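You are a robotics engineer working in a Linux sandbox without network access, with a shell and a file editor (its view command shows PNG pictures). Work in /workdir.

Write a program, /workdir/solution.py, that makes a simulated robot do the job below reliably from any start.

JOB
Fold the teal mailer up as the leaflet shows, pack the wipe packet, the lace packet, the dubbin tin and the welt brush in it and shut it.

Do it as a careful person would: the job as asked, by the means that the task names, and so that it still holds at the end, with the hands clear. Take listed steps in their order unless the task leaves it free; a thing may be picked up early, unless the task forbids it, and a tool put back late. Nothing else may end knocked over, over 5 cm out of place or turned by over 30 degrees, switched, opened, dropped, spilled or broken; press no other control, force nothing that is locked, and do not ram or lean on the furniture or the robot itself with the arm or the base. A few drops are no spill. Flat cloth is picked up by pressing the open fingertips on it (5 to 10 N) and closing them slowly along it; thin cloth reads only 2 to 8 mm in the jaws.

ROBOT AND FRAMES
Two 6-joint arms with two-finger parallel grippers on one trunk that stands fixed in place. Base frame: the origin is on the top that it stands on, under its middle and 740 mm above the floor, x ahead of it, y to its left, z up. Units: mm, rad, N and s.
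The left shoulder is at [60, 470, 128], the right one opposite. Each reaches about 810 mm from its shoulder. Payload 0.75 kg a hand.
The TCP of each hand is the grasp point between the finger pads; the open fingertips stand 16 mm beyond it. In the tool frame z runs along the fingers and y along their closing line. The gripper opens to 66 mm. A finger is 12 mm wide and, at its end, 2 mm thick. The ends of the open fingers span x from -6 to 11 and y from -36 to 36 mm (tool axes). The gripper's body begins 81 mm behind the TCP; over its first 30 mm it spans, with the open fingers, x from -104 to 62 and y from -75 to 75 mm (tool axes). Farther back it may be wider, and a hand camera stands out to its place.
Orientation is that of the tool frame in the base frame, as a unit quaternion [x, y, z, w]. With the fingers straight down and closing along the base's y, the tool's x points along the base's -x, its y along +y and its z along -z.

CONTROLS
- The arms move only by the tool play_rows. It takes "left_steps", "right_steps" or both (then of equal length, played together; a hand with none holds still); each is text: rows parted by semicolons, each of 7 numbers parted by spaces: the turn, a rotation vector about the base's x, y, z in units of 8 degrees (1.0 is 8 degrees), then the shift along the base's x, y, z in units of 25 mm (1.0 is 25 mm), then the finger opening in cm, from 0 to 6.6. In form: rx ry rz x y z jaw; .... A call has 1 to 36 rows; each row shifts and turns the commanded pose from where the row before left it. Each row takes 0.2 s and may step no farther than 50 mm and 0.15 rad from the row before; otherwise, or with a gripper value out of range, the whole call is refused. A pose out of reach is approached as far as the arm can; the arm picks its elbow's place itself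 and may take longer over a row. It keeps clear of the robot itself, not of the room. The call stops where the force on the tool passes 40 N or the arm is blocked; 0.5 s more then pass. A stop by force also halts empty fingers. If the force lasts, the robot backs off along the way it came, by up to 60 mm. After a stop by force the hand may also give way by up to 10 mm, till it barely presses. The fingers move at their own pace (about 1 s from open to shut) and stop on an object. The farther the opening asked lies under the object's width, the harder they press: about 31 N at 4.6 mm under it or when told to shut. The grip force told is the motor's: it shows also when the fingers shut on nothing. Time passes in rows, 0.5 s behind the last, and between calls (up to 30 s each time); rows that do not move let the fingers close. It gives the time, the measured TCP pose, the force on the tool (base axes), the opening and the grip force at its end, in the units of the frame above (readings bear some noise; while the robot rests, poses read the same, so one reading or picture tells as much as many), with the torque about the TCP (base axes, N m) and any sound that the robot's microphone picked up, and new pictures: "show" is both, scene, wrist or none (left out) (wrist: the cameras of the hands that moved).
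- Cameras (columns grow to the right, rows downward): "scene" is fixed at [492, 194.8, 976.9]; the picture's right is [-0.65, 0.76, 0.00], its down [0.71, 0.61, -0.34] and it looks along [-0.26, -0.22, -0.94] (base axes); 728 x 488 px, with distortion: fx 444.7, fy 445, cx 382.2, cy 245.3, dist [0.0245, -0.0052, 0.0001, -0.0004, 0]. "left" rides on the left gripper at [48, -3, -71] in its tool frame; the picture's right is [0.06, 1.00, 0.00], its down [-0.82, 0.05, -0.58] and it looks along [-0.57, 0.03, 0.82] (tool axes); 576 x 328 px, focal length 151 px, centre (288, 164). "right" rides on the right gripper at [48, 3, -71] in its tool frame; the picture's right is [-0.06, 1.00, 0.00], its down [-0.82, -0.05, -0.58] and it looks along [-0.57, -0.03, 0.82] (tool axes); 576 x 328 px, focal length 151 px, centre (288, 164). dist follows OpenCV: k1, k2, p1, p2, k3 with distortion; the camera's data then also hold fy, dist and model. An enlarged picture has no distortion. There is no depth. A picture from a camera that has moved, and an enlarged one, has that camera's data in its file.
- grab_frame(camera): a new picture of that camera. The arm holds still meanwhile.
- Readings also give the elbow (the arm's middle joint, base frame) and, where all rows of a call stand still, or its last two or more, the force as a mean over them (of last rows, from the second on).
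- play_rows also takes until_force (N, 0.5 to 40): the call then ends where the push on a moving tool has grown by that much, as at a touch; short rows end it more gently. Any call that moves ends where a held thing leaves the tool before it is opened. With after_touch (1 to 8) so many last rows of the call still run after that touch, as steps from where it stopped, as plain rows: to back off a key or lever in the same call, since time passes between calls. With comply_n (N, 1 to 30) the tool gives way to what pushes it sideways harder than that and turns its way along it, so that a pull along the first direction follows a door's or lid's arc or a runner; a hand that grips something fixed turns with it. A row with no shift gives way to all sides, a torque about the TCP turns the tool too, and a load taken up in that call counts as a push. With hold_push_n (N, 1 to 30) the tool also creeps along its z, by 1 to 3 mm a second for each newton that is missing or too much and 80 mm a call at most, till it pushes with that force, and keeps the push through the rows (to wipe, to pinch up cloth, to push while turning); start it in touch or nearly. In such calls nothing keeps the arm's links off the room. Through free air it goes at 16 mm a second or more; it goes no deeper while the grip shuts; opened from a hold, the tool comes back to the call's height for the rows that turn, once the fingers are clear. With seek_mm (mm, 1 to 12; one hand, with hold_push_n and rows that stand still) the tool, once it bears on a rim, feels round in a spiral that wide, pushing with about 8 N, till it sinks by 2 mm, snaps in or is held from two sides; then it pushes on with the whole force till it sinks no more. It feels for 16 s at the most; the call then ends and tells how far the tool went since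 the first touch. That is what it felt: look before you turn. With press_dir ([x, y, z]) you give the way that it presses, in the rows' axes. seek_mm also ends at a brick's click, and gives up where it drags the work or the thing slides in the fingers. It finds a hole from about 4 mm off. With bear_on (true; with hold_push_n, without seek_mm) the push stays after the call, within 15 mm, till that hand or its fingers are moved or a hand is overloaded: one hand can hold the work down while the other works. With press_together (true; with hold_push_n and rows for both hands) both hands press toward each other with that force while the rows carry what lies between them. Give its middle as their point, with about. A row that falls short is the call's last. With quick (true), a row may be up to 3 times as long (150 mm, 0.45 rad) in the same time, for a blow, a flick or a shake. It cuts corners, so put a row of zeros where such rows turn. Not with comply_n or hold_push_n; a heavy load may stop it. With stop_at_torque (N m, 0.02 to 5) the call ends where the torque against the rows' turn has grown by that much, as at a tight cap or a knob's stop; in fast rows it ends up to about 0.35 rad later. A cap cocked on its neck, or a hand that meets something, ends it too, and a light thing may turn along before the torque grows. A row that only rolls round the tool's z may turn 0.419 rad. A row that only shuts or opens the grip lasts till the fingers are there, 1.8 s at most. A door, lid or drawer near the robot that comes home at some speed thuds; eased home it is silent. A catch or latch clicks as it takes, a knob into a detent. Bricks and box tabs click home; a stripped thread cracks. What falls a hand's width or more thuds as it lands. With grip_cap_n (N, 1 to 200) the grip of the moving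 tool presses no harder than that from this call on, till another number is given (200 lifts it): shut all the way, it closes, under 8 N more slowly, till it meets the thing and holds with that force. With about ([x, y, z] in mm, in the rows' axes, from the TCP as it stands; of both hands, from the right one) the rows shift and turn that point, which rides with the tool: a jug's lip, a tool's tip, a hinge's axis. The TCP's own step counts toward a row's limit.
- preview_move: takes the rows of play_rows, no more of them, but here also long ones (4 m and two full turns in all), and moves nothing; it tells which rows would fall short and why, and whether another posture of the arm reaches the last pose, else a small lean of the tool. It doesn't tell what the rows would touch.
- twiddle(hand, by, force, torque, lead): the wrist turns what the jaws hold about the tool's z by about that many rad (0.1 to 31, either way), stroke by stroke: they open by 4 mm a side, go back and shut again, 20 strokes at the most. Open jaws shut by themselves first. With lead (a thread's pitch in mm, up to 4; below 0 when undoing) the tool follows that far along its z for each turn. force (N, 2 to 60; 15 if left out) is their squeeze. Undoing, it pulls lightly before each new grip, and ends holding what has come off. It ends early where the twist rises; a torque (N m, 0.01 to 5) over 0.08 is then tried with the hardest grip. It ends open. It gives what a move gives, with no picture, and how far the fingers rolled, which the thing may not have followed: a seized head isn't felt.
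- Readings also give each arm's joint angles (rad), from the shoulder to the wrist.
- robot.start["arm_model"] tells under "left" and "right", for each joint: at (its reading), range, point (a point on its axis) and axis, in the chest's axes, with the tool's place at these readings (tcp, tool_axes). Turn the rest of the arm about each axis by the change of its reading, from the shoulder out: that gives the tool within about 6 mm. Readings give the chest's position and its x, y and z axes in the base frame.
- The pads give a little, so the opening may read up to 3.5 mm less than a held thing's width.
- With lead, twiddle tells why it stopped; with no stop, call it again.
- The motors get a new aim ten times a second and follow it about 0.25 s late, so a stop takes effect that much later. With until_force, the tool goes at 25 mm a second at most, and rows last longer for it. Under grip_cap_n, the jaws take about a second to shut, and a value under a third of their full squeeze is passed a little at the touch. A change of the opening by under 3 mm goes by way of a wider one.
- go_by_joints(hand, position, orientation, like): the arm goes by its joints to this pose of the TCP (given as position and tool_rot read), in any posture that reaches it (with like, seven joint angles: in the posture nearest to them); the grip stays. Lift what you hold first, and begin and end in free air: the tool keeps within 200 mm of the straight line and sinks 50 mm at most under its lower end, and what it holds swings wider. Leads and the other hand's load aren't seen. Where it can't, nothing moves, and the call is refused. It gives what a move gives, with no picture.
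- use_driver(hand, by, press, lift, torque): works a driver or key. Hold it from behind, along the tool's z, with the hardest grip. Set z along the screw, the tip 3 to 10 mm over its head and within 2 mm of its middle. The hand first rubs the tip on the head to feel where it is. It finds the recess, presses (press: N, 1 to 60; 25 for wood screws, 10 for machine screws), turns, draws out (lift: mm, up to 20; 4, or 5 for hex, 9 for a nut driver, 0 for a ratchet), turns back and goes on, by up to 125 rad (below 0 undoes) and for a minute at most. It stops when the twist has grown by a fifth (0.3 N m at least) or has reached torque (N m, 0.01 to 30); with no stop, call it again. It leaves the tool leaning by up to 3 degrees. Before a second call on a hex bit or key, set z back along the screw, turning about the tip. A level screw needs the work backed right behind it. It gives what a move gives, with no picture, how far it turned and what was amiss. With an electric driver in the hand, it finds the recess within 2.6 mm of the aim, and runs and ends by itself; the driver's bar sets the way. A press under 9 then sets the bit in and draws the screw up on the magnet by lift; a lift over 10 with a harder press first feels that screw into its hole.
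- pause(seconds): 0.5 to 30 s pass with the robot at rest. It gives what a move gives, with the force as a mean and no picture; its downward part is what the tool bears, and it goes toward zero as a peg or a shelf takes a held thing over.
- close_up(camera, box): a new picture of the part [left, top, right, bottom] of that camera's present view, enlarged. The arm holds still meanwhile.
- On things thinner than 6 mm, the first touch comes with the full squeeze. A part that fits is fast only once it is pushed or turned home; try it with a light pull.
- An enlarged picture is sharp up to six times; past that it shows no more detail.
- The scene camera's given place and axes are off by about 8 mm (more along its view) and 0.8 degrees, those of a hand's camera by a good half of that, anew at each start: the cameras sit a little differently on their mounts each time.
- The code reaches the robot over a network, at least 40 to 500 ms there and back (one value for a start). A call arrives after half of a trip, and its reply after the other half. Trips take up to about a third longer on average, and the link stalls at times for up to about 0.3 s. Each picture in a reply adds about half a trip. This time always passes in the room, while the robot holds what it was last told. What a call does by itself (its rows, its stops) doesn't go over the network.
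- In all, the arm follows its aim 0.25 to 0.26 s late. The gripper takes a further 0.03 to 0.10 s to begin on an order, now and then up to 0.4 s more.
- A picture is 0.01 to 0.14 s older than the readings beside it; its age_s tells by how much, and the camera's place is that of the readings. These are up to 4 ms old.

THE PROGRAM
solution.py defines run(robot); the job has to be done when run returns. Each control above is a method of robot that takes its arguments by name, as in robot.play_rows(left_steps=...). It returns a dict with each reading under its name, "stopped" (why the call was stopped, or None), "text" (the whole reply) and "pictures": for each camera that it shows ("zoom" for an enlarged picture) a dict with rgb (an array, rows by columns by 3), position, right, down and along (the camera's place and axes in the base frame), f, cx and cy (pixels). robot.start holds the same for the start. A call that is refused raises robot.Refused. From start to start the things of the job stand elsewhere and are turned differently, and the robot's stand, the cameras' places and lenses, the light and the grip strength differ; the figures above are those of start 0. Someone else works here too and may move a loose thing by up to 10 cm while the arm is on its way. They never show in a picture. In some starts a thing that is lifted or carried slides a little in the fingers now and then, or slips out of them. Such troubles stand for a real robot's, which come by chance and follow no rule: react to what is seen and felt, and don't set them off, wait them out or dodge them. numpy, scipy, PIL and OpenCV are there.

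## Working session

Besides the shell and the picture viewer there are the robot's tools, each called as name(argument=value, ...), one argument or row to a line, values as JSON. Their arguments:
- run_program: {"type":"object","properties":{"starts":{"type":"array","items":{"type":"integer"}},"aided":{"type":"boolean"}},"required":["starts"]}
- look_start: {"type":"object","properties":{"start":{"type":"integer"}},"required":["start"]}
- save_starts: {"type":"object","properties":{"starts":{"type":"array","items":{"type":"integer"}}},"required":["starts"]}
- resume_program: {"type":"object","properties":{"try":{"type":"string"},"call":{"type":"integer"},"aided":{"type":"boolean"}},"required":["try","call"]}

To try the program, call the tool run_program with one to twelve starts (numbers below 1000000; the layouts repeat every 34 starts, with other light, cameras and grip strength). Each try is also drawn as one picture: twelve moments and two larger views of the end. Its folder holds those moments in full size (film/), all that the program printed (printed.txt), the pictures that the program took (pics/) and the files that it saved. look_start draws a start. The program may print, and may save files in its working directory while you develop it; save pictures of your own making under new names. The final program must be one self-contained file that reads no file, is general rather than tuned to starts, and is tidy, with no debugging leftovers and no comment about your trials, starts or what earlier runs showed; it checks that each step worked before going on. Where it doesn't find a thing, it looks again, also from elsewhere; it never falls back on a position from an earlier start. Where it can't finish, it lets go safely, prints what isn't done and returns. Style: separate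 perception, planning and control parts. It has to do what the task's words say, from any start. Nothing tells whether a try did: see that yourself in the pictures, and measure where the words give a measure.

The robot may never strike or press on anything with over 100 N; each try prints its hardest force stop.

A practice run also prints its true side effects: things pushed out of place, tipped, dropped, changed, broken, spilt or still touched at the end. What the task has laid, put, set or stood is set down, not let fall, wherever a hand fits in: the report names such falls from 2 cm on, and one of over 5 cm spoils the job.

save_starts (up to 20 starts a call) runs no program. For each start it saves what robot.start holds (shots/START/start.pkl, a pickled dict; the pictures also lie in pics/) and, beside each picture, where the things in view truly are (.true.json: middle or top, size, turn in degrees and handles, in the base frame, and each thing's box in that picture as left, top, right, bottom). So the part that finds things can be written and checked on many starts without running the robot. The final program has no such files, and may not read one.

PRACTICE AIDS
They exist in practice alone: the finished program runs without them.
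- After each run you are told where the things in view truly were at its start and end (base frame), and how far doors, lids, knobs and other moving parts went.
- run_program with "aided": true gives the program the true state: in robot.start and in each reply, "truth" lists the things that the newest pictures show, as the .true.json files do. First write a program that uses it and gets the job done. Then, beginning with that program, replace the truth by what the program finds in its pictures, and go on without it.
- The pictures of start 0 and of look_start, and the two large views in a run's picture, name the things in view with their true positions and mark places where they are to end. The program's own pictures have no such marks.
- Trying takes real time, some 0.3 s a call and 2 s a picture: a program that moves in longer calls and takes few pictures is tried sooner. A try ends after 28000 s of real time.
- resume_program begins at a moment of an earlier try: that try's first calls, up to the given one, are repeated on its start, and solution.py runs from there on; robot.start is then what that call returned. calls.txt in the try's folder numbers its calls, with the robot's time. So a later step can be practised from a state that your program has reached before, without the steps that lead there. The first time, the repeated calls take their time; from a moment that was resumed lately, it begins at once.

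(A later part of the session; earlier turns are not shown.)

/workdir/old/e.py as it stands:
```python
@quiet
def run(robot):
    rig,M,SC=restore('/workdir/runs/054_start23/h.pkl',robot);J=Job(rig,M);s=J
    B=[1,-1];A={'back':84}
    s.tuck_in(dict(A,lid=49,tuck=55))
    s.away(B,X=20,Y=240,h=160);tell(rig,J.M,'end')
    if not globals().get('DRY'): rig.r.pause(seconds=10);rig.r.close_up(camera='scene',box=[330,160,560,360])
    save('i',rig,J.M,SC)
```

```bash
cd /workdir; sed -n 1,290p src/8_steps.py
```

```text
# ======================================================================================
# The job's steps
#
# Each step looks first, does what is missing, and raises Trouble unless it then sees its result.
# ======================================================================================


def anywhere(name, low, high, step):
    return [{name: angle} for angle in np.arange(low, high + 0.1, step)]


def side_shapes(side):
    """How a side may stand: flat, more or less creased, or rolled in."""
    shapes = [(outer, min(bend, 50), max(bend - 50, 0)) for outer, bend in product(range(0, 81, 10), range(0, 121, 12))]
    return [{name + SIGN[side]: angle for name, angle in zip(("outer", "top", "inner"), shape)} for shape in shapes + [(90, 81, 99)]]


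def tuck_shapes():
    """How the tuck flap may stand on the open lid."""
    return [{"lid": lid, "tuck": tuck} for lid, tuck in product(np.arange(-3, 5, 1.5), range(0, 91, 3))]


def lid_shapes():
    """How the lid may stand once its flaps are creased: sprung open, or with its tuck flap behind the front wall."""
    return [{"lid": lid, "tuck": 57 if lid < 76 else 179 - lid} for lid in range(29, 102, 3)]


class Job:
    def __init__(self, robot):
        self.rig = Rig(robot)
        self.lookout = Lookout(self.rig)
        self.mailer, self.look = self.lookout.mailer, self.lookout.look
        self.loose, self.packed = things_to_pack(), []  # the packed things' places are in the mailer's frame

    def angle(self, name, side=None):
        return self.mailer.angles[name + SIGN.get(side, "")]

    # ---- moves that many steps share

    def go(self, sides, ways, settle=False, **options):
        """Move one hand or both along ways in the mailer's frame; `ways` may be a function of the side."""
        sides = np.atleast_1d(sides).tolist()
        plan = {side: ways(side) if callable(ways) else ways for side in sides}
        self.rig.move({side: [placed(way, side, self.mailer.place) for way in plan[side]] for side in sides}, **options)
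        if settle:
            self.rig.settle(sides)

    def shifted(self, side, step, **more):
        """The way to a step from the hand's present goal."""
        here = placed(Way(inverse(self.mailer.place) @ self.rig.arm[side].goal), side, np.eye(4))
        return Way(pose(step) @ here.pose, **more)

    def rise(self, sides, height):
        """Lift the fingertips straight up to a height, or as far as the arms can."""
        ways = {}
        for side in np.atleast_1d(sides).tolist():
            arm = self.rig.arm[side]
            for lift in np.arange(height - put(arm.goal, TIP)[2], 3, -15)[::-1]:
                if arm.posture(pose(lift * UP) @ arm.goal, arm.aim) is not None:
                    ways[side] = [Way(pose(lift * UP) @ arm.goal)]
        if ways:
            self.rig.move(ways)

    def away(self, sides=SIDES):
        self.rise(sides, 120)
        self.rig.move({side: [vantage(self.mailer.place, side)] for side in np.atleast_1d(sides).tolist()}, speed=200)

    def grasp(self, side, ways, least, most):
        """Go through the ways with open jaws, shut them, and check by their width that they hold something."""
        self.go(side, ways, settle=True)
        self.go(side, [Way(jaw=0)], hold=3, grip_cap_n=200)
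        expect(least < self.rig.arm[side].width < most, f"the {HAND[side]} hand closed to {self.rig.arm[side].width} mm")

    def let_go(self, side, jaw):
        self.go(side, [Way(rows=2), Way(jaw=jaw)], hold=3)
        self.go(side, [self.shifted(side, 60 * UP)])

    def take_front_wall(self, side, Y=22):
        self.grasp(side, [on_front_wall(self.angle("front"), 95, 40, Y, swing=True), on_front_wall(self.angle("front"), 42, 40, Y)], 0.3, 6)

    def take_side_wall(self, side, X=0):
        self.grasp(side, [on_side_wall(36, 105, X, swing=True), on_side_wall(36, 30, X)], 5, 13)

    # ---- after trouble

    def lower_load(self, side):
        arm = self.rig.arm[side]
        if arm.jaw == 0 and arm.width > 20:
            self.go(side, [self.shifted(side, UP * (4 - arm.tip()[2]))], until_force=8)

    def release(self, side):
        arm = self.rig.arm[side]
        self.go(side, [Way(rows=2), Way(jaw=max(arm.jaw, arm.width + 14))], hold=3)

    def back_out(self, side):
        self.rig.move({side: [Way(self.rig.arm[side].goal @ pose(-45 * UP))]}, speed=60, grip_cap_n=200)

    def retreat(self):
        for side, move in product(SIDES, (self.lower_load, self.release, self.back_out, self.away)):
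            try:
                move(side)
            except Trouble as trouble:
                print(f"while backing off: {trouble}")

    # ---- getting ready

    def survey(self):
        self.lookout.find_blank()
        self.lookout.calibrate()
        self.lookout.calibrate_scene()

    def clear_space(self):
        self.lookout.find_things(self.loose)
        areas = working_areas(self.mailer.place)
        for thing in self.loose:
            if room_around(thing, areas) < 10:
                space, frame = self.pick_up(thing)
                place = space.parking_place(replace(thing, place=frame), areas)
                self.rig.move({space.arm.side: space.carrying(frame, place)})
                self.set_down(thing, space.arm.side, place)

    def slide(self, goal):
        """Slide the blank under both hands' fingertips; they slip on it, so each stroke is made longer than the way left."""
        press = pinning(0, 110, (0.25, 0), 8, EY)
        for stretch in (1, 1.4, 1.4, 1.4, 1.4, 1.4):
            start = self.mailer.place
            self.go(SIDES, press)
            self.mailer.place = blend(start, goal, stretch)
            self.go(SIDES, [press[-1], replace(press[-2], rows=8)], speed=50, spin=0.25, hold=2)
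            self.away()
            self.mailer.place = blend(start, goal, 0.65 * stretch)
            self.look()
            if is_near(self.mailer.place, goal, 9, 3):
                return

    def drag(self, goal):
        """Slide the mailer by its left side wall or, until that stands, by its front wall."""
        side = LEFT if self.is_rolled(LEFT) else RIGHT
        (self.take_side_wall if side == LEFT else self.take_front_wall)(side)
        self.rig.move({side: [Way(goal @ inverse(self.mailer.place) @ self.rig.arm[side].goal)]}, speed=70)
        self.mailer.place = goal
        self.rig.settle([side])
        self.let_go(side, 30)
        self.away(side)
        self.look()

    def bring(self, goal, distance=9, degrees=3):
        """Bring the mailer to a place, unless it lies that near to it."""
        if not is_near(self.mailer.place, goal, distance, degrees):
            (self.drag if self.angle("front") > 60 else self.slide)(goal)
            expect(is_near(self.mailer.place, goal, 12, 5), "the mailer did not get to its place")

    def centre_blank(self):
        self.away()
        self.look()
        self.bring(FOLDING_PLACE)

    # ---- folding

    def fold_back_ear(self, side):
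        doubt = anywhere("back ear" + SIGN[side], 0, 112, 7)
        self.look(doubt)
        self.bring(FOLDING_PLACE, 20, 6)
        if self.angle("back ear", side) < 14:
            self.go(side, [nip_back_ear(0, 100, swing=True), nip_back_ear(0, 12), nip_back_ear(0, 5, speed=25)], settle=True)
            self.go(side, [nip_back_ear(0, speed=15), nip_back_ear(0, force=18, rows=2)])
            self.go(side, [nip_back_ear(0, 0, 18, True)], hold=2, grip_cap_n=9)
            self.go(side, [nip_back_ear(angle, 0, 20, True) for angle in (12.5, 25, 37.5, 50)], spin=0.4)
            self.go(side, [nip_back_ear(50, 1, 0, True, rows=2), nip_back_ear(50, 3), nip_back_ear(50, 4)], hold=4)
            self.go(side, [nip_back_ear(50, 12), nip_back_ear(25, 70)], grip_cap_n=200)
            self.away(side)
            self.look(doubt)
            expect(self.angle("back ear", side) >= 14, "the ear stayed flat")
        if self.angle("back ear", side) < 80:
            self.go(-side, pinning(-25, 42, (0, -0.35), 16), hold=1)
            self.look()
            approach, sweep = back_ear_sweep(self.angle("back ear", side))
            self.go(side, approach, settle=True)
            self.go(side, sweep, speed=60)
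            self.away()
            self.look(doubt)
            expect(self.angle("back ear", side) >= 80, "the ear sprang back")

    def fold_front_wall(self):
        doubts = [anywhere("front", 0, 100, 5)] + [anywhere("front ear" + sign, -60, 30, 10) for sign in SIGN.values()]
        pin = pinning(-20, 22, (0.35, -0.2), 14, EY)
        self.look(*doubts)
        self.bring(FOLDING_PLACE, 15, 6)
        if self.angle("front") < 14:
            ear = on_back_ear(0, 0, 0, 24)
            self.grasp(RIGHT, [on_back_ear(0, 0, 40, 110, swing=True), replace(ear, jaw=40)], 0.3, 6)
            self.go(RIGHT, [tipped(ear, -290 * EX, -EY, 6.5)], speed=40, settle=True)
            self.go(LEFT, [behind_front_wall(40, 110, jaw=66, swing=True), behind_front_wall(7, 80, jaw=66)], settle=True)
            self.go(LEFT, [behind_front_wall(10, 49, jaw=66, speed=30)])
            self.go(RIGHT, [ear], speed=40)
            self.let_go(RIGHT, 30)
            self.go(RIGHT, pin, hold=1)
            self.go(LEFT, front_wall_start(), speed=40)
            self.away()
            self.look(*doubts)
            expect(self.angle("front") >= 14, "the front wall stayed flat")
        if self.angle("front") < 77:
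            self.go(RIGHT, pin, hold=1)
            self.look()
            approach, over, back = front_wall_sweep(self.angle("front"))
            self.go(LEFT, approach, settle=True)
            self.go(LEFT, over, speed=40)
            for force in (12, 17, 22):
                self.go(LEFT, [behind_front_wall(172, 46, force, rows=2)], hold=2)
                if self.rig.arm[LEFT].lag()[2] > -8:
                    break
            self.go(LEFT, back)
            self.away()
            self.look(*doubts)
            expect(self.angle("front") >= 77, "the front wall sprang back")

    def fold_front_ear(self, side):
        doubt = anywhere("front ear" + SIGN[side], -60, 110, 10)
        self.look(doubt)
        if self.angle("front ear", side) < 80:
            self.bring(FOLDING_PLACE, 25, 7)
            self.take_front_wall(-side, 40)
            self.go(-side, [Way(push=-12 * UP, rows=2)])
            self.go(side, front_ear_sweep(self.angle("front")))
            self.let_go(-side, 40)
            self.away()
            self.look(doubt)
            expect(self.angle("front ear", side) >= 80, "the ear sprang back")

    def is_creased(self, side):
        return self.angle("outer", side) > 30 and self.angle("top", side) + self.angle("inner", side) > 30

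    def is_rolled(self, side):
        return self.angle("outer", side) > 84 and self.angle("top", side) + self.angle("inner", side) > 160

    def crease_side(self, side):
        """The other hand tilts the mailer for the fingers to get under the flat side, and then holds it down."""
        self.look(side_shapes(side))
        if self.is_creased(side):
            return
        self.bring(ROLLING_PLACE, 25, 9)
        if self.is_rolled(-side):
            self.take_side_wall(-side)
            holding, line = on_side_wall(0), (OUTER * EY, -EX, 7.5)
        else:
            self.take_front_wall(-side)
            holding, line = on_front_wall(self.angle("front"), 42, 0), (-290 * EX, -EY, 8.5)
        if self.angle("outer", side) < 20:
            self.go(-side, [tipped(holding, *line)], speed=50, settle=True)
        self.go(side, [behind_side(35, 0, 0, 110, swing=True), behind_side(7.5, 0, 0, 71)], settle=True)
        self.go(side, [behind_side(8.5, 0, 0, 45, speed=40)])
        self.go(-side, [holding, replace(holding, push=-14 * UP, rows=2)], speed=40)
        self.go(side, side_sweep(), speed=50)
        self.let_go(-side, 36)
        self.away()
        self.look(side_shapes(side))
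        expect(self.is_creased(side), "the side wall's top is not creased")

    def raise_back_wall(self):
        """Ends with the right hand holding the wall up by its ear."""
        self.go(LEFT, pinning(-14, 42, (-0.05, -0.05), 18, EY - EX, 40), hold=1)
        self.look(anywhere("back", 0, 60, 3))
        start = self.angle("back")
        self.grasp(RIGHT, [raising_back_wall(start, 30, 100, swing=True), raising_back_wall(start, 30)], 0.3, 6)
        self.go(RIGHT, [raising_back_wall(back) for back in (*np.linspace(start, 62, 9)[1:], 65)], speed=40, grip_cap_n=20)
        self.go(LEFT, [self.shifted(LEFT, 6 * UP, rows=2), self.shifted(LEFT, (15, 15, 40)), self.shifted(LEFT, (25, 45, 125))])
        self.away(LEFT)
        self.go(RIGHT, [raising_back_wall(back) for back in (72, 78)], speed=40)
        self.mailer.angles["back"] = 72
        self.straighten_back_wall()

    def straighten_back_wall(self):
        arm = self.rig.arm[RIGHT]
        for _ in range(4):
            self.look(anywhere("back", 50, 100, 2))
            short = 87.5 - self.angle("back")
            if abs(short) < 1.5 and arm.push[2] < 0:
                return
            turned = hinged(put(self.mailer.place, BACK * EX), self.mailer.place[:3, 1], np.radians(short)) @ arm.true()
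            self.rig.move({RIGHT: [Way(pose(arm.lag()[2] * UP) @ turned, push=(1, 0, -6), rows=2)]}, speed=30)
        expect(abs(short) < 4, "the back wall does not stand upright")

    def squeeze_side(self, side):
        """Squeeze the inner wall down beside the outer one; friction holds it back until the jaws have opened again."""
        for _ in range(8):
            self.go(side, [on_side_wall(22, 20)], speed=40, hold=2)
            self.go(side, [on_side_wall(0, 20)], hold=4)
            if self.rig.arm[side].width < 10.5:
                return
        raise Trouble("the inner wall did not come down")
```

```bash
cd /workdir; sed -n 290,560p src/8_steps.py
```

```text
        raise Trouble("the inner wall did not come down")

    def seat_tabs(self, side, clicks):
        """Bear down on the squeezed side, whose inner wall creeps down, until this many clicks have been heard."""
        self.go(side, [on_side_wall(0, 20, push=-18 * UP, rows=3)])
        for _ in range(8):
            if self.rig.clicks < clicks:
                self.rig.wait(3)
        self.go(side, [on_side_wall(0, 20, rows=2)])

    def roll_side(self, side):
        """Roll a creased side over the ears until both its tabs take; the other hand holds the box."""
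        clicks = self.rig.clicks + 2
        ready, roll = rolling_side()
        self.go(side, ready, settle=True)
        self.go(side, roll, speed=50, grip_cap_n=200)
        for _ in range(3):
            if self.rig.clicks < clicks:
                self.squeeze_side(side)
                self.seat_tabs(side, clicks)
        self.go(side, [on_side_wall(26, 20)], hold=2)
        self.go(side, [on_side_wall(26, 90)])
        self.let_go(-side, 26)
        self.away()
        self.look(side_shapes(side), anywhere("back", 40, 94, 3))
        expect(self.is_rolled(side), "the side sprang open")

    def roll_first_side(self):
        self.look(side_shapes(LEFT), anywhere("back", 0, 90, 3))
        if not self.is_rolled(LEFT):
            self.bring(RAISING_PLACE, 6)
            self.raise_back_wall()
            self.roll_side(LEFT)

    def roll_second_side(self):
        self.look(side_shapes(RIGHT))
        if not self.is_rolled(RIGHT):
            self.bring(ROLLING_PLACE, 25, 9)
            self.take_side_wall(LEFT)
            self.go(LEFT, [Way(push=-12 * UP, rows=2)])
            self.look()
            self.roll_side(RIGHT)

    # ---- packing

    def space_for(self, thing):
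        """The space of the hand on whose side a thing lies."""
        others = [other.outline() for other in self.loose if other is not thing and other.place is not None]
        floor = put(self.mailer.place, np.c_[PANELS["floor"].outline, np.zeros(4)])
        return Space(self.rig.arm[LEFT if thing.place[1, 3] > 0 else RIGHT], others + [floor], OPEN_LID if self.is_rolled(LEFT) else MAST)

    def find_again(self, thing, side):
        near, thing.place = thing.place, None
        thing.place = self.lookout.sight(thing, side, near, 110)
        expect(thing.place is not None, f"the {thing.name} is not where it was")

    def hover(self, thing, side, frame):
        """Bring the open hand over a thing, and see from there just where it lies."""
        self.rise(side, HOVER_HEIGHT)
        self.rig.move({side: [over(frame, HOVER_HEIGHT, 66, swing=True), over(frame, 40)]})
        self.rig.settle([side])
        self.find_again(thing, side)

    def draw_out(self, thing, space):
        """Slide a thing to where the hand can take it."""
        side = space.arm.side
        frame, step = space.draw(thing)
        self.hover(thing, side, frame)
        if np.linalg.norm(thing.place[:3, 3] - frame[:3, 3]) < 20:
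            ready, draw = drawing(thing, pose(thing.place[:3, 3], frame[:3, :3]), step)
            self.rig.move({side: ready})
            self.rig.settle([side])
            self.rig.move({side: draw})
            self.find_again(thing, side)

    def approach(self, thing, space):
        """Get over a thing; returns the frame to take it in."""
        for _ in range(8):
            options = space.grips(thing)
            if not options:
                self.draw_out(thing, space)
                continue
            self.hover(thing, space.arm.side, options[0])
            for frame in thing.frames():
                if is_near(frame, options[0], 20, 7) and space.reaches(frame, -4):
                    return frame
        raise Trouble(f"the {thing.name} does not keep its place")

    def pick_up(self, thing):
        """Take a thing from the table and lift it a little; returns the space of the hand, and the frame it was taken in."""
        self.lookout.find_things([thing])
        space = self.space_for(thing)
        arm, side = space.arm, space.arm.side
        frame = self.approach(thing, space)
        self.rig.move({side: [over(frame, 24, min(66, thing.size[1] + 24))]})
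        self.rig.settle([side])
        thing.place = None
        self.rig.move({side: [over(frame, 0)]}, speed=50)
        expect(arm.lag()[2] > -6, f"the fingers came down on the {thing.name}")
        self.rig.move({side: [Way(jaw=0)]}, hold=3, grip_cap_n=200)
        expect(-6 < arm.width - thing.size[1] < 3, f"the fingers missed the {thing.name}")
        self.rig.move({side: [over(frame, CARRY_HEIGHT)]}, speed=80)
        return space, frame

    def set_down(self, thing, side, place):
        expect(self.rig.arm[side].width > thing.size[1] - 6, f"the {thing.name} slipped out")
        self.rig.move({side: [over(place, 8)]}, speed=60)
        self.rig.settle([side], 1.5)
        self.rig.move({side: [over(place, -1.5, speed=30), Way(jaw=min(66, thing.size[1] + 9))]}, hold=3)
        self.rig.move({side: [over(place, 40), over(place, HOVER_HEIGHT, 66)]}, speed=80)
        expect(self.lookout.sight(thing, side, place, 15) is not None, f"the {thing.name} does not lie where it was put")
        thing.place = place

    def search_box(self, thing):
        """A thing that has slipped from the hand may have fallen into the box."""
        for stack in STACKS:
            if thing.place is None:
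                above = self.mailer.place @ stack
                self.rig.move({LEFT: [over(above, 95, 66, swing=True)]})
                thing.place = self.lookout.sight_in_box(thing, LEFT)
        self.away(LEFT)

    def pack(self, thing):
        self.look()
        self.bring(SHUTTING_PLACE, 12, 4)
        if thing.place is None:
            self.search_box(thing)
        if thing.place is None or thing.place[2, 3] < CARD:
            space, frame = self.pick_up(thing)
            side, place = space.arm.side, self.mailer.place @ packing_place(thing, self.packed)
            far, near = (self.mailer.place @ planar(0, Y * side, 0) for Y in (250, 160))
            self.rig.move({side: space.carrying(frame, far) + [over(near, 80), over(place, 80 - place[2, 3])]})
            self.set_down(thing, side, place)
            self.away(side)
        self.loose.remove(thing)
        self.packed.append(replace(thing, place=inverse(self.mailer.place) @ thing.place))

    # ---- shutting

    def crease_tuck(self):
        self.look(tuck_shapes())
        if self.angle("tuck") < 42:
            self.bring(SHUTTING_PLACE, 12, 4)
            self.take_side_wall(LEFT, 30)
            self.go(LEFT, [Way(push=-15 * UP, rows=2)])
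            self.look()
            angles, start = self.mailer.angles, self.angle("tuck")
            self.grasp(RIGHT, [beside_tuck(angles), on_tuck(angles, start, 40)], 0.3, 6)
            self.go(RIGHT, [on_tuck(angles, tuck) for tuck in (*np.linspace(start, 120, 7)[1:], 120, 90, 60)], spin=0.5)
            self.go(RIGHT, [on_tuck(angles, 60, 30)], hold=2)
            self.go(RIGHT, [on_tuck(angles, 60, 30, 60)])
            self.let_go(LEFT, 30)
            self.away()
            self.look(tuck_shapes())
            expect(self.angle("tuck") >= 42, "the tuck flap sprang back")

    def wings_are_in(self):
        wings = (anywhere("wing" + sign, 0, 55, 5) + [{"wing" + sign: 88}] for sign in SIGN.values())
        self.look(anywhere("lid", 0, 75, 2), *wings)
        return self.angle("lid") > 35 and min(self.angle("wing", side) for side in SIDES) > 75

    def fold_wings(self):
        """Crease the lid by its flat wings, fold these, and lower the lid until they stand inside the side walls."""
        if self.wings_are_in():
            return
        self.bring(SHUTTING_PLACE, 7, 3)
        angles, lid = dict(self.mailer.angles), self.angle("lid")
        wing = {side: self.angle("wing", side) for side in SIDES}
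        self.go(SIDES, lambda side: [beside_wing(dict(angles, **{"wing+": wing[side]})), on_wing(angles, wing[side], lid, 40)], settle=True)
        self.go(SIDES, [Way(jaw=0)], hold=4, grip_cap_n=200)
        expect(all(arm.width > 0.3 for arm in self.rig.arm.values()), "the fingers missed a wing")
        if lid < 30:
            stages = [(0, a, 4) for a in (20, 35, 50, 65, 76, 84, 84)] + [(0, 70, 2), (0, 55, 2), (5, 40, 2), (20, 28, 2), (45, 22, 2)]
            self.go(SIDES, [on_wing(angles, wing, lid, down=down) for wing, lid, down in stages], spin=0.5)
        self.go(SIDES, [on_wing(angles, wing, 20, down=3) for wing in (60, 72, 84, 90, 95)], spin=0.5)
        self.go(SIDES, [on_wing(angles, *p, down=3) for p in ((95, 27), (95, 34), (95, 41), (92, 47))], spin=0.4)
        self.go(SIDES, [on_wing(angles, 90, 47, rows=2), on_wing(angles, 90, 47, 14)], hold=3)
        self.go(SIDES, [on_wing(angles, *p) for p in ((88, 46, 14, 20), (84, 42, 14, 45), (50, 30, 14, 80))])
        self.away()
        expect(self.wings_are_in(), "the wings are not inside")

    def lead_tuck_in(self):
        """Lower the lid, and bend the tuck flap so far that it passes behind the front wall."""
        angles, lid = self.mailer.angles, self.angle("lid")
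        self.go(RIGHT, [astride_tuck(angles, lid, angles["tuck"], 50, swing=True), astride_tuck(angles, lid, angles["tuck"], 6)], settle=True)
        stages = ((0, angles["tuck"]), (50, 68), (52, 80), (55, 92), (58, 102), (61, 108), (66, 108), (71, 106), (76, 103), (79, 100))
        self.rig.follow(RIGHT, [placed(astride_tuck(angles, max(lid, low), tuck), RIGHT, self.mailer.place) for low, tuck in stages])
        self.go(RIGHT, [pressing_lid(angles, 79, 3, dip=60, jaw=38, rows=4)], speed=50)

    def press_lid(self):
        """Press the lid a little harder each time, until the fingertip tells that it lies level with the walls."""
        angles = self.mailer.angles
        level = 180 - angles["back"]
        self.go(RIGHT, [pressing_lid(angles, 82, 2, rows=4)], speed=50)
        for force in range(0, 15, 2):
            self.go(RIGHT, [pressing_lid(angles, level, force, 3, rows=2)], speed=30)
            if self.rig.arm[RIGHT].lag()[2] > -1.5:
                break
        expect(self.rig.arm[RIGHT].lag()[2] > -4, "the lid does not go all the way down")
        self.go(RIGHT, [pressing_lid(angles, level, height=70)])

    def shut_lid(self):
        """The left hand stands behind the box, so that it cannot slide away from the right one."""
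        self.look(lid_shapes())
        tucked = self.angle("lid") > 76
        if self.angle("lid") < 35:
            self.fold_wings()
        angles = self.mailer.angles
        approach, press = backstop()
        self.go(LEFT, approach, settle=True)
        self.go(LEFT, press)
        if tucked:
            self.go(RIGHT, [pressing_lid(angles, 80, height=60, swing=True), pressing_lid(angles, 80, height=8)], settle=True)
        else:
            self.lead_tuck_in()
        self.press_lid()
        self.go(LEFT, [self.shifted(LEFT, (-3, 0, 4), rows=2), self.shifted(LEFT, (-12, 20, 20)), self.shifted(LEFT, (-15, 70, 90))])
        self.away()
        self.rig.wait(5)
        self.look(lid_shapes())
        expect(self.angle("back") + self.angle("lid") > 172, "the lid sprang open")

    def steps(self):
        yield "find the blank", self.survey
        yield "make room", self.clear_space
        yield "slide the blank between the hands", self.centre_blank
        for side in SIDES:
            yield f"fold the {HAND[side]} back ear", partial(self.fold_back_ear, side)
        yield "fold the front wall", self.fold_front_wall
        for side in SIDES:
            yield f"fold the {HAND[side]} front ear", partial(self.fold_front_ear, side)
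        yield "crease the left side", partial(self.crease_side, LEFT)
        yield "raise the back wall and roll the left side in", self.roll_first_side
        yield "crease the right side", partial(self.crease_side, RIGHT)
        yield "roll the right side in", self.roll_second_side
        for thing in list(self.loose):
            yield f"pack the {thing.name}", partial(self.pack, thing)
        yield "fold the tuck flap", self.crease_tuck
        yield "fold the wings in", self.fold_wings
        yield "shut the lid", self.shut_lid


TRIES = 4


def attempt(job, title, step):
    for _ in range(TRIES):
        try:
            step()
            return True
        except Trouble as trouble:
            print(f"{title}: {trouble}")
            job.retreat()
    return False


def run(robot):
    job = Job(robot)
    steps = list(job.steps())
    for done, (title, step) in enumerate(steps):
        if not attempt(job, title, step):
            print("Not done:", "; ".join(title for title, _ in steps[done:]))
            return
    print("The mailer is folded, packed and shut.")
```

```bash
cd /workdir; cat src/5_control.py; cat dev/hooks.py dev/e.py
```

```text
# ======================================================================================
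# Control: the arms' kinematics, and moving their soft joints
# ======================================================================================

UPPER_ARM, FOREARM, WRIST, ELBOW_BEND = 305.85, 300.0, 199.7, 1.3748
FLANGE = np.array([[0, 0, 1.0], [0, 1, 0], [-1, 0, 0]])
LOWEST = np.array([-3.03, -1.79, 0.06, -3.03, -1.81, -3.03])
HIGHEST = np.array([3.03, 1.2, 3.08, 3.03, 2.18, 3.03])
EASY = np.array([0.9, 0.3, 1.2, 0, 1.6, 0])  # of an arm's postures, the one nearest to this is taken
STIFFNESS = np.array([45, 265, 227, 25, 70, 10.0])  # N m a rad
PLAY = np.array([3.5, 10.5, 8.5, 4, 4.5, 3]) / 1000  # how far friction holds each joint back
ELBOW_ROOM = 548  # how far to either side an elbow may go: a wall can stand right beside the arm
TIP = np.array([0, 0, 16.0])  # the fingertips in the tool frame
# How far off the joints' zeros, the arm's foot and the camera's mount may be.
ERROR_SIGMA = np.r_[0.008, 0.01, 0.01, [0.03] * 3, [2] * 3, [0.01] * 3, 4, 4, 5, [0.008] * 3]


def shoulder(side):
    return np.array([60, 470 * side, 128.0])


def chain(side, q):
    """The tool's pose, and a point on each joint's axis with its direction."""
    waist = turn(UP, -side * q[0])
    elbow = shoulder(side) + waist @ turn(EY, q[1] - ELBOW_BEND) @ EX * UPPER_ARM
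    forearm = waist @ turn(EY, q[1] + q[2] - np.pi / 2)
    wrist = elbow + forearm[:, 0] * FOREARM
    rolled = forearm @ turn(EX, -side * q[3])
    bent = rolled @ turn(EY, q[4])
    R = bent @ turn(EX, -side * q[5]) @ FLANGE
    points = np.array([shoulder(side), shoulder(side), elbow, wrist, wrist, wrist])
    axes = np.array([-side * UP, waist[:, 1], waist[:, 1], -side * forearm[:, 0], rolled[:, 1], -side * bent[:, 0]])
    return pose(wrist + R[:, 2] * WRIST, R), points, axes


def solve_joints(side, T, near):
    """The joint angles nearest to `near` that give the tool pose T, or None where it is too far."""
    wrist = T[:3, 3] - T[:3, 2] * WRIST - shoulder(side)
    span = np.linalg.norm(wrist)
    if span > UPPER_ARM + FOREARM - 0.5:
        return None
    heading, rise = np.arctan2(wrist[1], wrist[0]), np.arctan2(wrist[2], np.hypot(*wrist[:2]))
    upper = rise + np.arccos((UPPER_ARM**2 + span**2 - FOREARM**2) / (2 * UPPER_ARM * span))
    lower = rise - np.arccos((FOREARM**2 + span**2 - UPPER_ARM**2) / (2 * FOREARM * span))
    W = (turn(UP, heading) @ turn(EY, -lower)).T @ T[:3, :3] @ FLANGE.T
    postures = []
    for s in (1, -1):
        roll, twirl = np.arctan2(s * W[1, 0], -s * W[2, 0]), np.arctan2(s * W[0, 1], s * W[0, 2])
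        bend = s * np.arccos(np.clip(W[0, 0], -1, 1))
        q = np.array([-side * heading, ELBOW_BEND - upper, np.pi / 2 - ELBOW_BEND + upper - lower, -side * roll, bend, -side * twirl])
        q[[3, 5]] += 2 * np.pi * np.round((near - q)[[3, 5]] / (2 * np.pi))
        postures.append(q)
    return min(postures, key=lambda q: np.abs(q - near) @ [1, 1, 1, 1, 3, 1])


def tool_at(tip, z, y, finger=0.0):
    """The tool pose that puts the point `finger` mm along y from between the fingertips at `tip`."""
    R = frame(z, y)
    return pose(np.asarray(tip, float) - R @ (TIP + finger * EY), R)


@dataclass
class Way:
    """One goal of a hand; what is None stays as it is."""

    pose: np.ndarray = None
    jaw: float = None
    push: np.ndarray = (0, 0, 0)  # the force that the hand is to exert there
    finger: float = 0.0  # where along the tool's y that force acts
    speed: float = None
    swing: bool = False  # straight through the joints' angles, not through space
    rows: int = 0  # the least number of rows; if given, the jaws go gradually too


class Arm:
    """One arm: its readings, its calibration, and what it has been told."""

    def __init__(self, side, reply):
        self.side, self.name = side, HAND[side]
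        self.errors = np.zeros(len(ERROR_SIGMA))
        self.read(reply)
        self.rest_here()
        self.jaw = min(self.width, 66)
        self.mount = inverse(self.reading) @ told_pose(reply["pictures"][self.name])

    def read(self, reply):
        self.reading = pose(reply[self.name + "_position"], Rotation.from_quat(reply[self.name + "_tool_rot"]).as_matrix())
        self.q = np.delete(np.array(reply[self.name + "_joint angles"], float), 2)
        finer = solve_joints(self.side, self.reading, self.q)
        if finer is not None and np.abs(finer - self.q).max() < 0.02:
            self.q = finer
        self.width = reply[self.name + "_gripper_width"]

    def rest_here(self):
        """Take the measured pose for the commanded one, as the robot does after a stop."""
        self.command, self.goal = self.reading, self.true()
        self.aim = self.loaded = self.q
        self.lead, self.trim, self.push = np.zeros(6), np.zeros(6), np.zeros(4)
        self.adrift = True  # rows then count from a pose that is only roughly known

    def foot(self, errors):
        origin = pose(shoulder(self.side) * [1, 1, 0])
        return origin @ twist(errors[6:12]) @ inverse(origin)

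    def true(self, q=None, errors=None):
        """Where the tool truly is at these joint readings."""
        errors = self.errors if errors is None else errors
        return self.foot(errors) @ chain(self.side, (self.q if q is None else q) + errors[:6])[0]

    def camera(self, q=None, errors=None):
        errors = self.errors if errors is None else errors
        return self.true(q, errors) @ self.mount @ twist(errors[12:])

    def tip(self):
        return put(self.true(), TIP)

    def lag(self):
        return put(self.goal, TIP) - self.tip()

    def miss(self):
        tips = TIP + np.outer([0.5, -0.5], EY) * self.jaw
        return np.linalg.norm(put(self.true(), tips) - put(self.goal, tips), axis=1).max()

    def posture(self, T, near=EASY, give=0.0):
        """The joint readings at which the tool truly has the pose T, or None; its roll may fall short by `give`."""
        q = solve_joints(self.side, inverse(self.foot(self.errors)) @ T, near)
        if q is not None:
            q = q - self.errors[:6]
            q[5] = np.clip(np.clip(q[5], LOWEST[5] + 0.02, HIGHEST[5] - 0.02), q[5] - give, q[5] + give)
            elbow = shoulder(self.side)[1] * self.side - UPPER_ARM * np.cos(q[1] - ELBOW_BEND) * np.sin(q[0])
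            if (q > LOWEST).all() and (q < HIGHEST).all() and elbow < ELBOW_ROOM:
                return q
        return None

    def reach(self, T, near=EASY):
        q = self.posture(T, near, 0.15)
        if q is None:
            raise Trouble(f"the {self.name} hand cannot reach {np.round(T[:3, 3])}")
        return q

    def path(self, start, q0, end, swing):
        """The joint angles as a function of the fraction of the way."""
        if swing:
            q1 = self.reach(end)
            return lambda t: q0 + (q1 - q0) * t
        guides = [q0]
        for t in np.arange(1, 9) / 8:
            guides.append(self.reach(blend(start, end, t), guides[-1]))
        return lambda t: self.reach(blend(start, end, t), guides[round(t * 8)])

    def command_for(self, q, push, jaw):
        """Command the pose at which the soft joints stand at q against gravity, friction and the push.

        Returns the step from the previous command, in the units of a row.
        """
        T, points, axes = chain(self.side, q)
        loaded = q + np.cross(axes, put(T, TIP + push[3] * EY) - points) @ push[:3] / 1000 / STIFFNESS

        def leverage(arm):
            return -np.cross(axes, arm)[:, 2]

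        sag = (leverage(points[3] - points) * [0, 22, 27, 0, 0, 0] + leverage(points[2] - points) * [0, 28, 0, 0, 0, 0]) / 1e6
        sag += leverage(T[:3, 2]) * [0, 3, 4, 9, 2, 0] / 1e3
        self.lead = np.clip(self.lead + (loaded - self.loaded) / 0.0015, -1, 1)
        before, self.command = self.command, chain(self.side, loaded - sag + self.trim + self.lead * PLAY)[0]
        self.aim, self.loaded, self.push, self.jaw, self.goal = q, loaded, push, jaw, self.true(q)
        spin = rotvec(self.command[:3, :3] @ before[:3, :3].T)
        return np.r_[np.degrees(spin) / 8, (self.command[:3, 3] - before[:3, 3]) / 25]


class Rig:
    """Both arms and the cameras."""

    def __init__(self, robot):
        self.robot = robot
        self.arm = {side: Arm(side, robot.start) for side in SIDES}
        self.lens = {name: View(picture) for name, picture in robot.start["pictures"].items()}
        self.scene_correction = np.eye(4)
        self.clicks = 0

    def take(self, reply):
        for arm in self.arm.values():
            arm.read(reply)
        self.clicks += str(reply.get("heard", "")).count("click")
        return reply

    def wait(self, seconds):
        self.take(self.robot.pause(seconds=seconds))

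    def view(self, side=None, points=None):
        """A picture by a hand's camera, or by the scene camera; if points are given, enlarged to just hold them."""
        name = HAND.get(side, "scene")
        lens = self.lens[name]
        camera = self.arm[side].camera() if side else self.scene_correction @ lens.pose
        if points is None:
            picture = self.robot.grab_frame(camera=name)["pictures"][name]
        else:
            pixels = np.clip(lens.project(points, camera)[0], 0, lens.size)
            half = max(np.ptp(pixels, axis=0) / lens.size) / 2
            half = np.clip(half, 0.1, 0.48) * lens.size
            middle = np.clip((pixels.min(0) + pixels.max(0)) / 2, half, lens.size - half)
            box = [int(v) for v in np.r_[middle - half, middle + half]]
            picture = self.robot.close_up(camera=name, box=box)["pictures"]["zoom"]
        correction = camera @ inverse(self.arm[side].reading @ self.arm[side].mount) if side else self.scene_correction
        return View(picture, correction, lens.table)

    def anchor(self, side, command, like):
        """Give an arm its commanded pose outright, which it reaches by its joints; tells whether it got there."""
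        position, orientation = command[:3, 3].tolist(), Rotation.from_matrix(command[:3, :3]).as_quat().tolist()
        try:
            reply = self.robot.go_by_joints(hand=HAND[side], position=position, orientation=orientation, like=np.insert(like, 2, 0).tolist())
        except self.robot.Refused as refusal:
            self.give_up(str(refusal))
        return not self.take(reply)["stopped"]

    def take_up(self, commands, moving):
        """Restore the commanded poses of both arms, which any stop wipes out; a hand that holds the work goes first."""
        for _ in range(4):
            if all(self.anchor(side, commands[side], self.arm[side].q) for side in sorted(SIDES, key=lambda side: side in moving)):
                return
        self.give_up("the arms keep being stopped")

    def give_up(self, why):
        for arm in self.arm.values():
            arm.rest_here()
        raise Trouble(why)

    def jump(self, side, q):
        """Send an arm to these joint angles, even through its wrist's stretched posture."""
        arm = self.arm[side]
        arm.trim = np.zeros(6)
        arm.command_for(q, np.zeros(4), arm.jaw)
        if not self.anchor(side, arm.command, q):
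            self.give_up(f"the {arm.name} arm was stopped on its way")
        arm.adrift = False

    def move(self, ways, speed=150, spin=0.65, hold=0, **options):
        """Lead each hand through its list of ways, the lists in step; `hold` rows of rest follow."""
        for side, (first, *_) in ways.items():
            if first.swing:
                arm = self.arm[side]
                q = arm.reach(first.pose)
                if arm.adrift or q[4] * arm.aim[4] < 0.1:
                    self.jump(side, q)
        last = {side: (self.arm[side].goal, self.arm[side].aim, self.arm[side].push, self.arm[side].jaw) for side in ways}
        rows = {side: [] for side in ways}
        for i in range(max(map(len, ways.values()))):
            legs, count = {}, 1
            for side, sequence in ways.items():
                way, arm = sequence[min(i, len(sequence) - 1)], self.arm[side]
                start, q0, push0, jaw0 = last[side]
                end, jaw = start if way.pose is None else way.pose, jaw0 if way.jaw is None else way.jaw
                path, push = arm.path(start, q0, end, way.swing), np.r_[way.push, way.finger]
                if way.swing:
                    arm.trim = arm.trim * 0.4
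                poses = [chain(side, path(t))[0] for t in np.linspace(0, 1, 9)]
                steps = [inverse(a) @ b for a, b in zip(poses, poses[1:])]
                seconds = 8 * max(max(np.linalg.norm(s[:3, 3]) / (way.speed or speed), np.linalg.norm(rotvec(s[:3, :3])) / spin) for s in steps)
                count = max(count, way.rows, int(np.ceil(seconds / 0.2 - 1e-6)))
                legs[side] = (path, push0, push, jaw0 if way.rows else jaw, jaw)
                last[side] = (end, path(1), push, jaw)
            for side, (path, push0, push, jaw0, jaw) in legs.items():
                rows[side] += [(path(t), push0 + (push - push0) * t, jaw0 + (jaw - jaw0) * t) for t in np.arange(1, count + 1) / count]
        self.play({side: r + r[-1:] * hold for side, r in rows.items()}, **options)

    def play(self, rows, **options):
        """Play rows of (joint angles, push, jaw opening); raises Trouble if the robot stops short."""
        commands = [{side: arm.command for side, arm in self.arm.items()}]
        text = {side: [] for side in rows}
        for row in zip(*rows.values()):
            steps = {side: self.arm[side].command_for(*goal) for side, goal in zip(rows, row)}
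            parts = 1 + int(max(max(np.linalg.norm(s[:3]) / 1.05, np.linalg.norm(s[3:]) / 1.95) for s in steps.values()))
            for side, step in steps.items():
                jaw = np.clip(self.arm[side].jaw / 10, 0, 6.6)
                text[side] += [" ".join(f"{v:.4f}" for v in (*step / parts, jaw))] * parts
            before = commands[-1]
            commands += [{side: blend(before[side], arm.command, (i + 1) / parts) for side, arm in self.arm.items()} for i in range(parts)]
        done = 0
        while done < len(commands) - 1:
            call = {HAND[side] + "_steps": ";".join(lines[done:done + 36]) for side, lines in text.items()}
            reply = self.take(self.robot.play_rows(**call, **options, show="none"))
            lost = re.search(r"row (\d+) \((\w+) hand\): the held thing left", reply["stopped"] or "")
            short = [str(reply[key]) for key in reply if "out of reach" in key]
            if lost and any(arm.name == lost[2] and arm.jaw > 0 for arm in self.arm.values()):
                done += int(lost[1])  # card has only slid along fingers that were not meant to hold it
                self.take_up(commands[done], rows)
            elif reply["stopped"] or short:
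                self.give_up(reply["stopped"] or short[0])
            else:
                done += 36

    def settle(self, sides, within=0.7):
        """In free air: work the joints through their friction until the fingertips stand where they should."""
        for _ in range(4):
            off = [self.arm[side] for side in sides if self.arm[side].miss() > within]
            if not off:
                return
            for arm in off:
                error = arm.aim - arm.q
                far, along = np.abs(error) > 0.0007, arm.lead * np.sign(error) > 0.9
                arm.trim = arm.trim + np.clip(error, -0.015, 0.015) * far * np.where(along, 1, 0.3)
                arm.lead = np.where(far, np.sign(error), arm.lead)
            self.play({arm.side: [(arm.aim, arm.push, arm.jaw)] for arm in off})

    def follow(self, side, ways, within=3.0, tries=3, down=None):
        """Lead the fingertips through the ways against a load that is learnt from how far they trail.

        Only the arm's soft directions need that: round its waist, and upright unless `down` fixes that push.
        """
        arm = self.arm[side]
        for way in ways:
            for _ in range(tries):
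                radial = (arm.tip() - shoulder(side)) * [1, 1, 0]
                sideways = np.cross(UP, unit(radial))
                give = radial @ radial / 1000 / STIFFNESS[0]  # mm a newton
                across = np.clip(arm.push[:3] @ sideways + arm.lag() @ sideways / give, -9, 9)
                upward = np.clip(arm.push[2] + 0.7 * arm.lag()[2], -12, 12) if down is None else -down
                self.move({side: [replace(way, push=across * sideways + upward * UP, rows=2)]})
                if np.hypot(arm.lag() @ sideways, arm.lag()[2] * (down is None)) < within:
                    break


# ---- dev hooks (never in the final file)
import pickle,os,time,sys,builtins,traceback,json
np.set_printoptions(precision=1,suppress=True,linewidth=200)
DEV=dict(views=[],told={},truth={},log=None,last={})
def note(*a): builtins.print(*a,file=DEV['log'],flush=True)
def vs(v,d=0): return '('+' '.join('%.*f'%(d,x) for x in v)+')'
def short(n): return n.replace('front ','f').replace('back ','b')
def true_angles(things):
    A={}
    for t in things:
        if 'now' in t and t['name'].startswith('teal mailer '):
            n=t['name'][12:];sd='+' if 'right' in n else '-' if 'left' in n else ''
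            n=n.replace('right ','').replace('left ','').replace(' wall','').replace('wall ','').replace('lid w','w').replace(' flap','')
            A[n+sd]=t['now']
    return A
def true_place():
    m=DEV['truth'].get('teal mailer')
    return None if m is None else planar(*m['centre'][:2],np.radians((m['yaw']-90+90)%180-90))
def place_error(P):
    T=true_place()
    return '' if T is None else 'err'+vs([*(P[:2,3]-T[:2,3]),np.degrees(yaw_of(P)-yaw_of(T))],1)
class Spy:
    def __init__(s,robot): s._r=robot;s.start=robot.start;s.Refused=robot.Refused;s._took(robot.start)
    def _took(s,r):
        if 'time_s' in r: DEV['last']=r
        for t in r.get('truth',[]): DEV['truth'][t['name']]=t
        DEV['fresh']=r.get('truth',[])
        if r.get('stopped'): note('  STOP',r['stopped'][:70])
        if r.get('heard'): note('  HEARD',r['heard'])
        return r
    def __getattr__(s,n):
        f=getattr(s._r,n)
        return (lambda *a,**k:s._took(f(*a,**k))) if callable(f) else f
def calls(): return DEV['robot']._r._n-1+DEV.get('base',0)
def tell(rig,place,msg,sides=SIDES):
    r=DEV['last'];s=f"{msg} #{calls()} t{r['time_s']:.0f}";Mi=inverse(place)
    for k in sides:
        a=rig.arm[k];s+=f" {a.name[0]}{vs(put(Mi,a.tip()))} e{vs(Mi[:3,:3]@-a.lag())} F{vs(Mi[:3,:3]@r[a.name+'_ft_force'])} w{a.width:.0f}"
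    m=DEV['truth'].get('teal mailer')
    if m:
        key=(*m['centre'],m['yaw'],m['tilt'])
        if key!=DEV.get('mkey'): s+=f" | {vs(m['centre'])} {m['yaw']-90:.0f} {m['tilt'] or ''}"
        DEV['mkey']=key
    ch={n:v for n,v in true_angles(DEV['truth'].values()).items() if abs(v-DEV['told'].get(n,0))>1.5};DEV['told'].update(ch)
    note(s,*[f"{short(n)}={v:.0f}" for n,v in sorted(ch.items())])
_view=Rig.view
def _spied_view(self,side=None,points=None):
    v=_view(self,side,points);v.index=len(DEV['views'])
    DEV['views'].append(dict(side=side,pose=v.pose,call=calls(),by=sys._getframe(1).f_code.co_name,truth=dict(DEV['truth']),fresh=[t['name'] for t in DEV['fresh']],
        tool={k:(a.true(),a.width) for k,a in self.arm.items()}))
    return v
Rig.view=_spied_view
def dev(main):
    def run(robot):
        DEV['log']=open('log.txt','w');DEV['robot']=spy=Spy(robot);globals()['print']=note;t0=time.time()
        try: main(spy)
        except Exception: note("\n".join(l[:170] for l in traceback.format_exc().splitlines()[-9:] if "^^" not in l and "~~" not in l))
        note('END t=%.0f real=%.0f cpu=%.0f'%(DEV['last']['time_s'],time.time()-t0,time.process_time()))
        pickle.dump({k:DEV.get(k) for k in ('views','looks')},open('views.pkl','wb'));DEV['log'].close()
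    return run
def start_number(): return int(os.getcwd().split('start')[-1])
_go=Job.go
def _spied_go(self,sides,ways,**k):
    DEV['job']=self
    try: _go(self,sides,ways,**k)
    finally:
        f=sys._getframe(1)
        if f.f_code.co_name not in ('away','let_go'):
            tell(self.rig,self.mailer.place,f' {f.f_code.co_name[:12]}:{f.f_lineno}',np.atleast_1d(sides).tolist())
Job.go=_spied_go
_follow=Rig.follow
def _spied_follow(self,side,ways,**k):
    for w in ways: _follow(self,side,[w],**k);tell(self,DEV['job'].mailer.place,'  follow'+vs(self.arm[side].push[:3]),[side])
Rig.follow=_spied_follow
_look=Lookout.look
def _spied_look(self,*doubts):
    m=self.mailer;rec=dict(place=m.place,angles=dict(m.angles),doubts=doubts,first=len(DEV['views']));DEV.setdefault('looks',[]).append(rec);t0=time.process_time()
    try: _look(self,*doubts)
    finally:
        rec['last']=len(DEV['views']);T=true_angles(DEV['truth'].values());names=[n for d in doubts for n in d[0]]
        note(f" LOOK{len(DEV['looks'])-1} #{calls()}",vs([*m.place[:2,3],np.degrees(yaw_of(m.place))]),place_error(m.place),'agree %.2f'%DEV.get('agree',0),
             *[f"{short(n)}={m.angles[n]:.0f}/{T.get(n,-999):.0f}" for n in PANELS if n in names or abs(m.angles[n]-T.get(n,0))>5],'cpu%.0f'%(time.process_time()-t0))
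Lookout.look=_spied_look
_agree=Mailer.agreement
def _spied_agree(self,*a): DEV['agree']=_agree(self,*a);return DEV['agree']
Mailer.agreement=_spied_agree
_spot=spot
def spot(thing,view,*a):
    sc,P=_spot(thing,view,*a);t=DEV['truth'].get(thing.name)
    note(f' SPOT v{view.index}',thing.name,'%.2f'%sc,vs(P[:3,3]),'true '+vs(t['centre'])+f" dyaw {(np.degrees(yaw_of(P))-t['yaw']+90)%180-90:.0f} tilt {t['tilt']}" if t else '');return sc,P
def save_state(job,i):
    lens={n:{k:v for k,v in vars(l).items() if k not in ('image','teal')} for n,l in job.rig.lens.items()}
    pickle.dump(dict(step=i,call=calls(),arms={k:vars(a) for k,a in job.rig.arm.items()},lens=lens,corr=job.rig.scene_correction,mailer=vars(job.mailer),
        loose={t.name:t.place for t in job.loose},packed={t.name:t.place for t in job.packed},truth=DEV['truth']),open(f'state{i}.pkl','wb'))
def load_state(path,robot):
    S=pickle.load(open(path,'rb'));job=Job.__new__(Job);rig=job.rig=Rig.__new__(Rig);rig.robot=robot;rig.clicks=0;rig.scene_correction=S['corr'];rig.arm={};rig.lens={}
    for k,d in S['arms'].items(): rig.arm[k]=Arm.__new__(Arm);vars(rig.arm[k]).update(d)
    for k,d in S['lens'].items(): rig.lens[k]=View.__new__(View);vars(rig.lens[k]).update(d)
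    job.lookout=Lookout(rig);job.mailer,job.look=job.lookout.mailer,job.lookout.look;vars(job.mailer).update(S['mailer'])
    if 'things' in S: S['packed']={n:inverse(job.mailer.place)@p for n,p in S['things'].items() if n not in S['loose']};S['loose']={n:S['things'][n] for n in S['loose']}
    job.loose,job.packed=([replace(t,place=S[k][t.name]) for t in things_to_pack() if t.name in S[k]] for k in ('loose','packed'))
    for n,l in rig.lens.items():
        if not hasattr(l,'table'): l.table=np.array([0.26,-0.25,4.8])
    DEV['base']=S['call'];DEV['truth']={**S['truth'],**DEV['truth']}
    return job,S['step']
def whole(robot,state=None,until=99,tries=None):
    job,first=load_state(state,robot) if state else (Job(robot),0);DEV['job']=job
    if tries: globals()['TRIES']=tries
    steps=list(job.steps());steps[12:12]=[('',None)]*len(job.packed)
    for i,(title,step) in enumerate(steps):
        if first<=i<until:
            save_state(job,i);note(f"STEP {i} {title} #{calls()} t{DEV['last']['time_s']:.0f}")
            if not attempt(job,title,step): note('GAVE UP at',i,title);return job
    save_state(job,min(until,i+1));note('DONE #%d'%calls(),*[f"{short(n)}={v:.0f}" for n,v in sorted(true_angles(DEV['truth'].values()).items())]);return job
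def fine(job,msg,side):
    A=true_angles(DEV['truth'].values());a=job.rig.arm[side];r=DEV['last'];g=SIGN[side]
    note(msg,'t%.0f'%r['time_s'],vs([A[n+g] for n in ('outer','top','inner')],1),'w%.1f g%.0f'%(a.width,r[a.name+'_grasp_force']),'z%.1f'%a.tip()[2],'F'+vs(r[a.name+'_ft_force']))
DROPS={300:(135,60,100,30),301:(110,125,70,95),302:(60,100,130,115),303:(95,40,115,135),304:(80,115,40,70),305:(120,85,88,105)}
_pack=Job.pack;dropped=set()
def test_pack(self,thing):
    Ys=DROPS.get(start_number())
    if Ys and thing.name not in dropped:
        Y=Ys[len(dropped)];dropped.add(thing.name)
        self.look();self.bring(SHUTTING_PLACE,12,4)
        space,frame=self.pick_up(thing);side=space.arm.side
        far,near,there=(self.mailer.place@planar(0,y*side,0) for y in (250,160,Y))
        self.rig.move({side:space.carrying(frame,far)+[over(near,80),over(there,80)]})
        self.rig.move({side:[Way(jaw=66)]},hold=4)
        self.rig.move({side:[over(there,110)]})
        self.rig.view(side,put(there,[[-120,-120,0],[120,120,0],[120,-120,0],[-120,120,0]]));self.rig.view(None,self.mailer.bounds())
        t=DEV['truth'][thing.name];note('TESTDROP',thing.name,Y*side,'->',vs(put(inverse(self.mailer.place),t['centre'])),'tilt',t['tilt'],'yaw',t['yaw'],'view',len(DEV['views'])-2)
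        raise Trouble('test drop')
    _pack(self,thing)
Job.pack=test_pack
_attempt=attempt
def attempt(job,title,step):
    ok=_attempt(job,title,step)
    if not ok and title.startswith('pack'): note('SKIPPED',title);return True
    return ok
@dev
def run(robot): whole(robot,tries=4)
```

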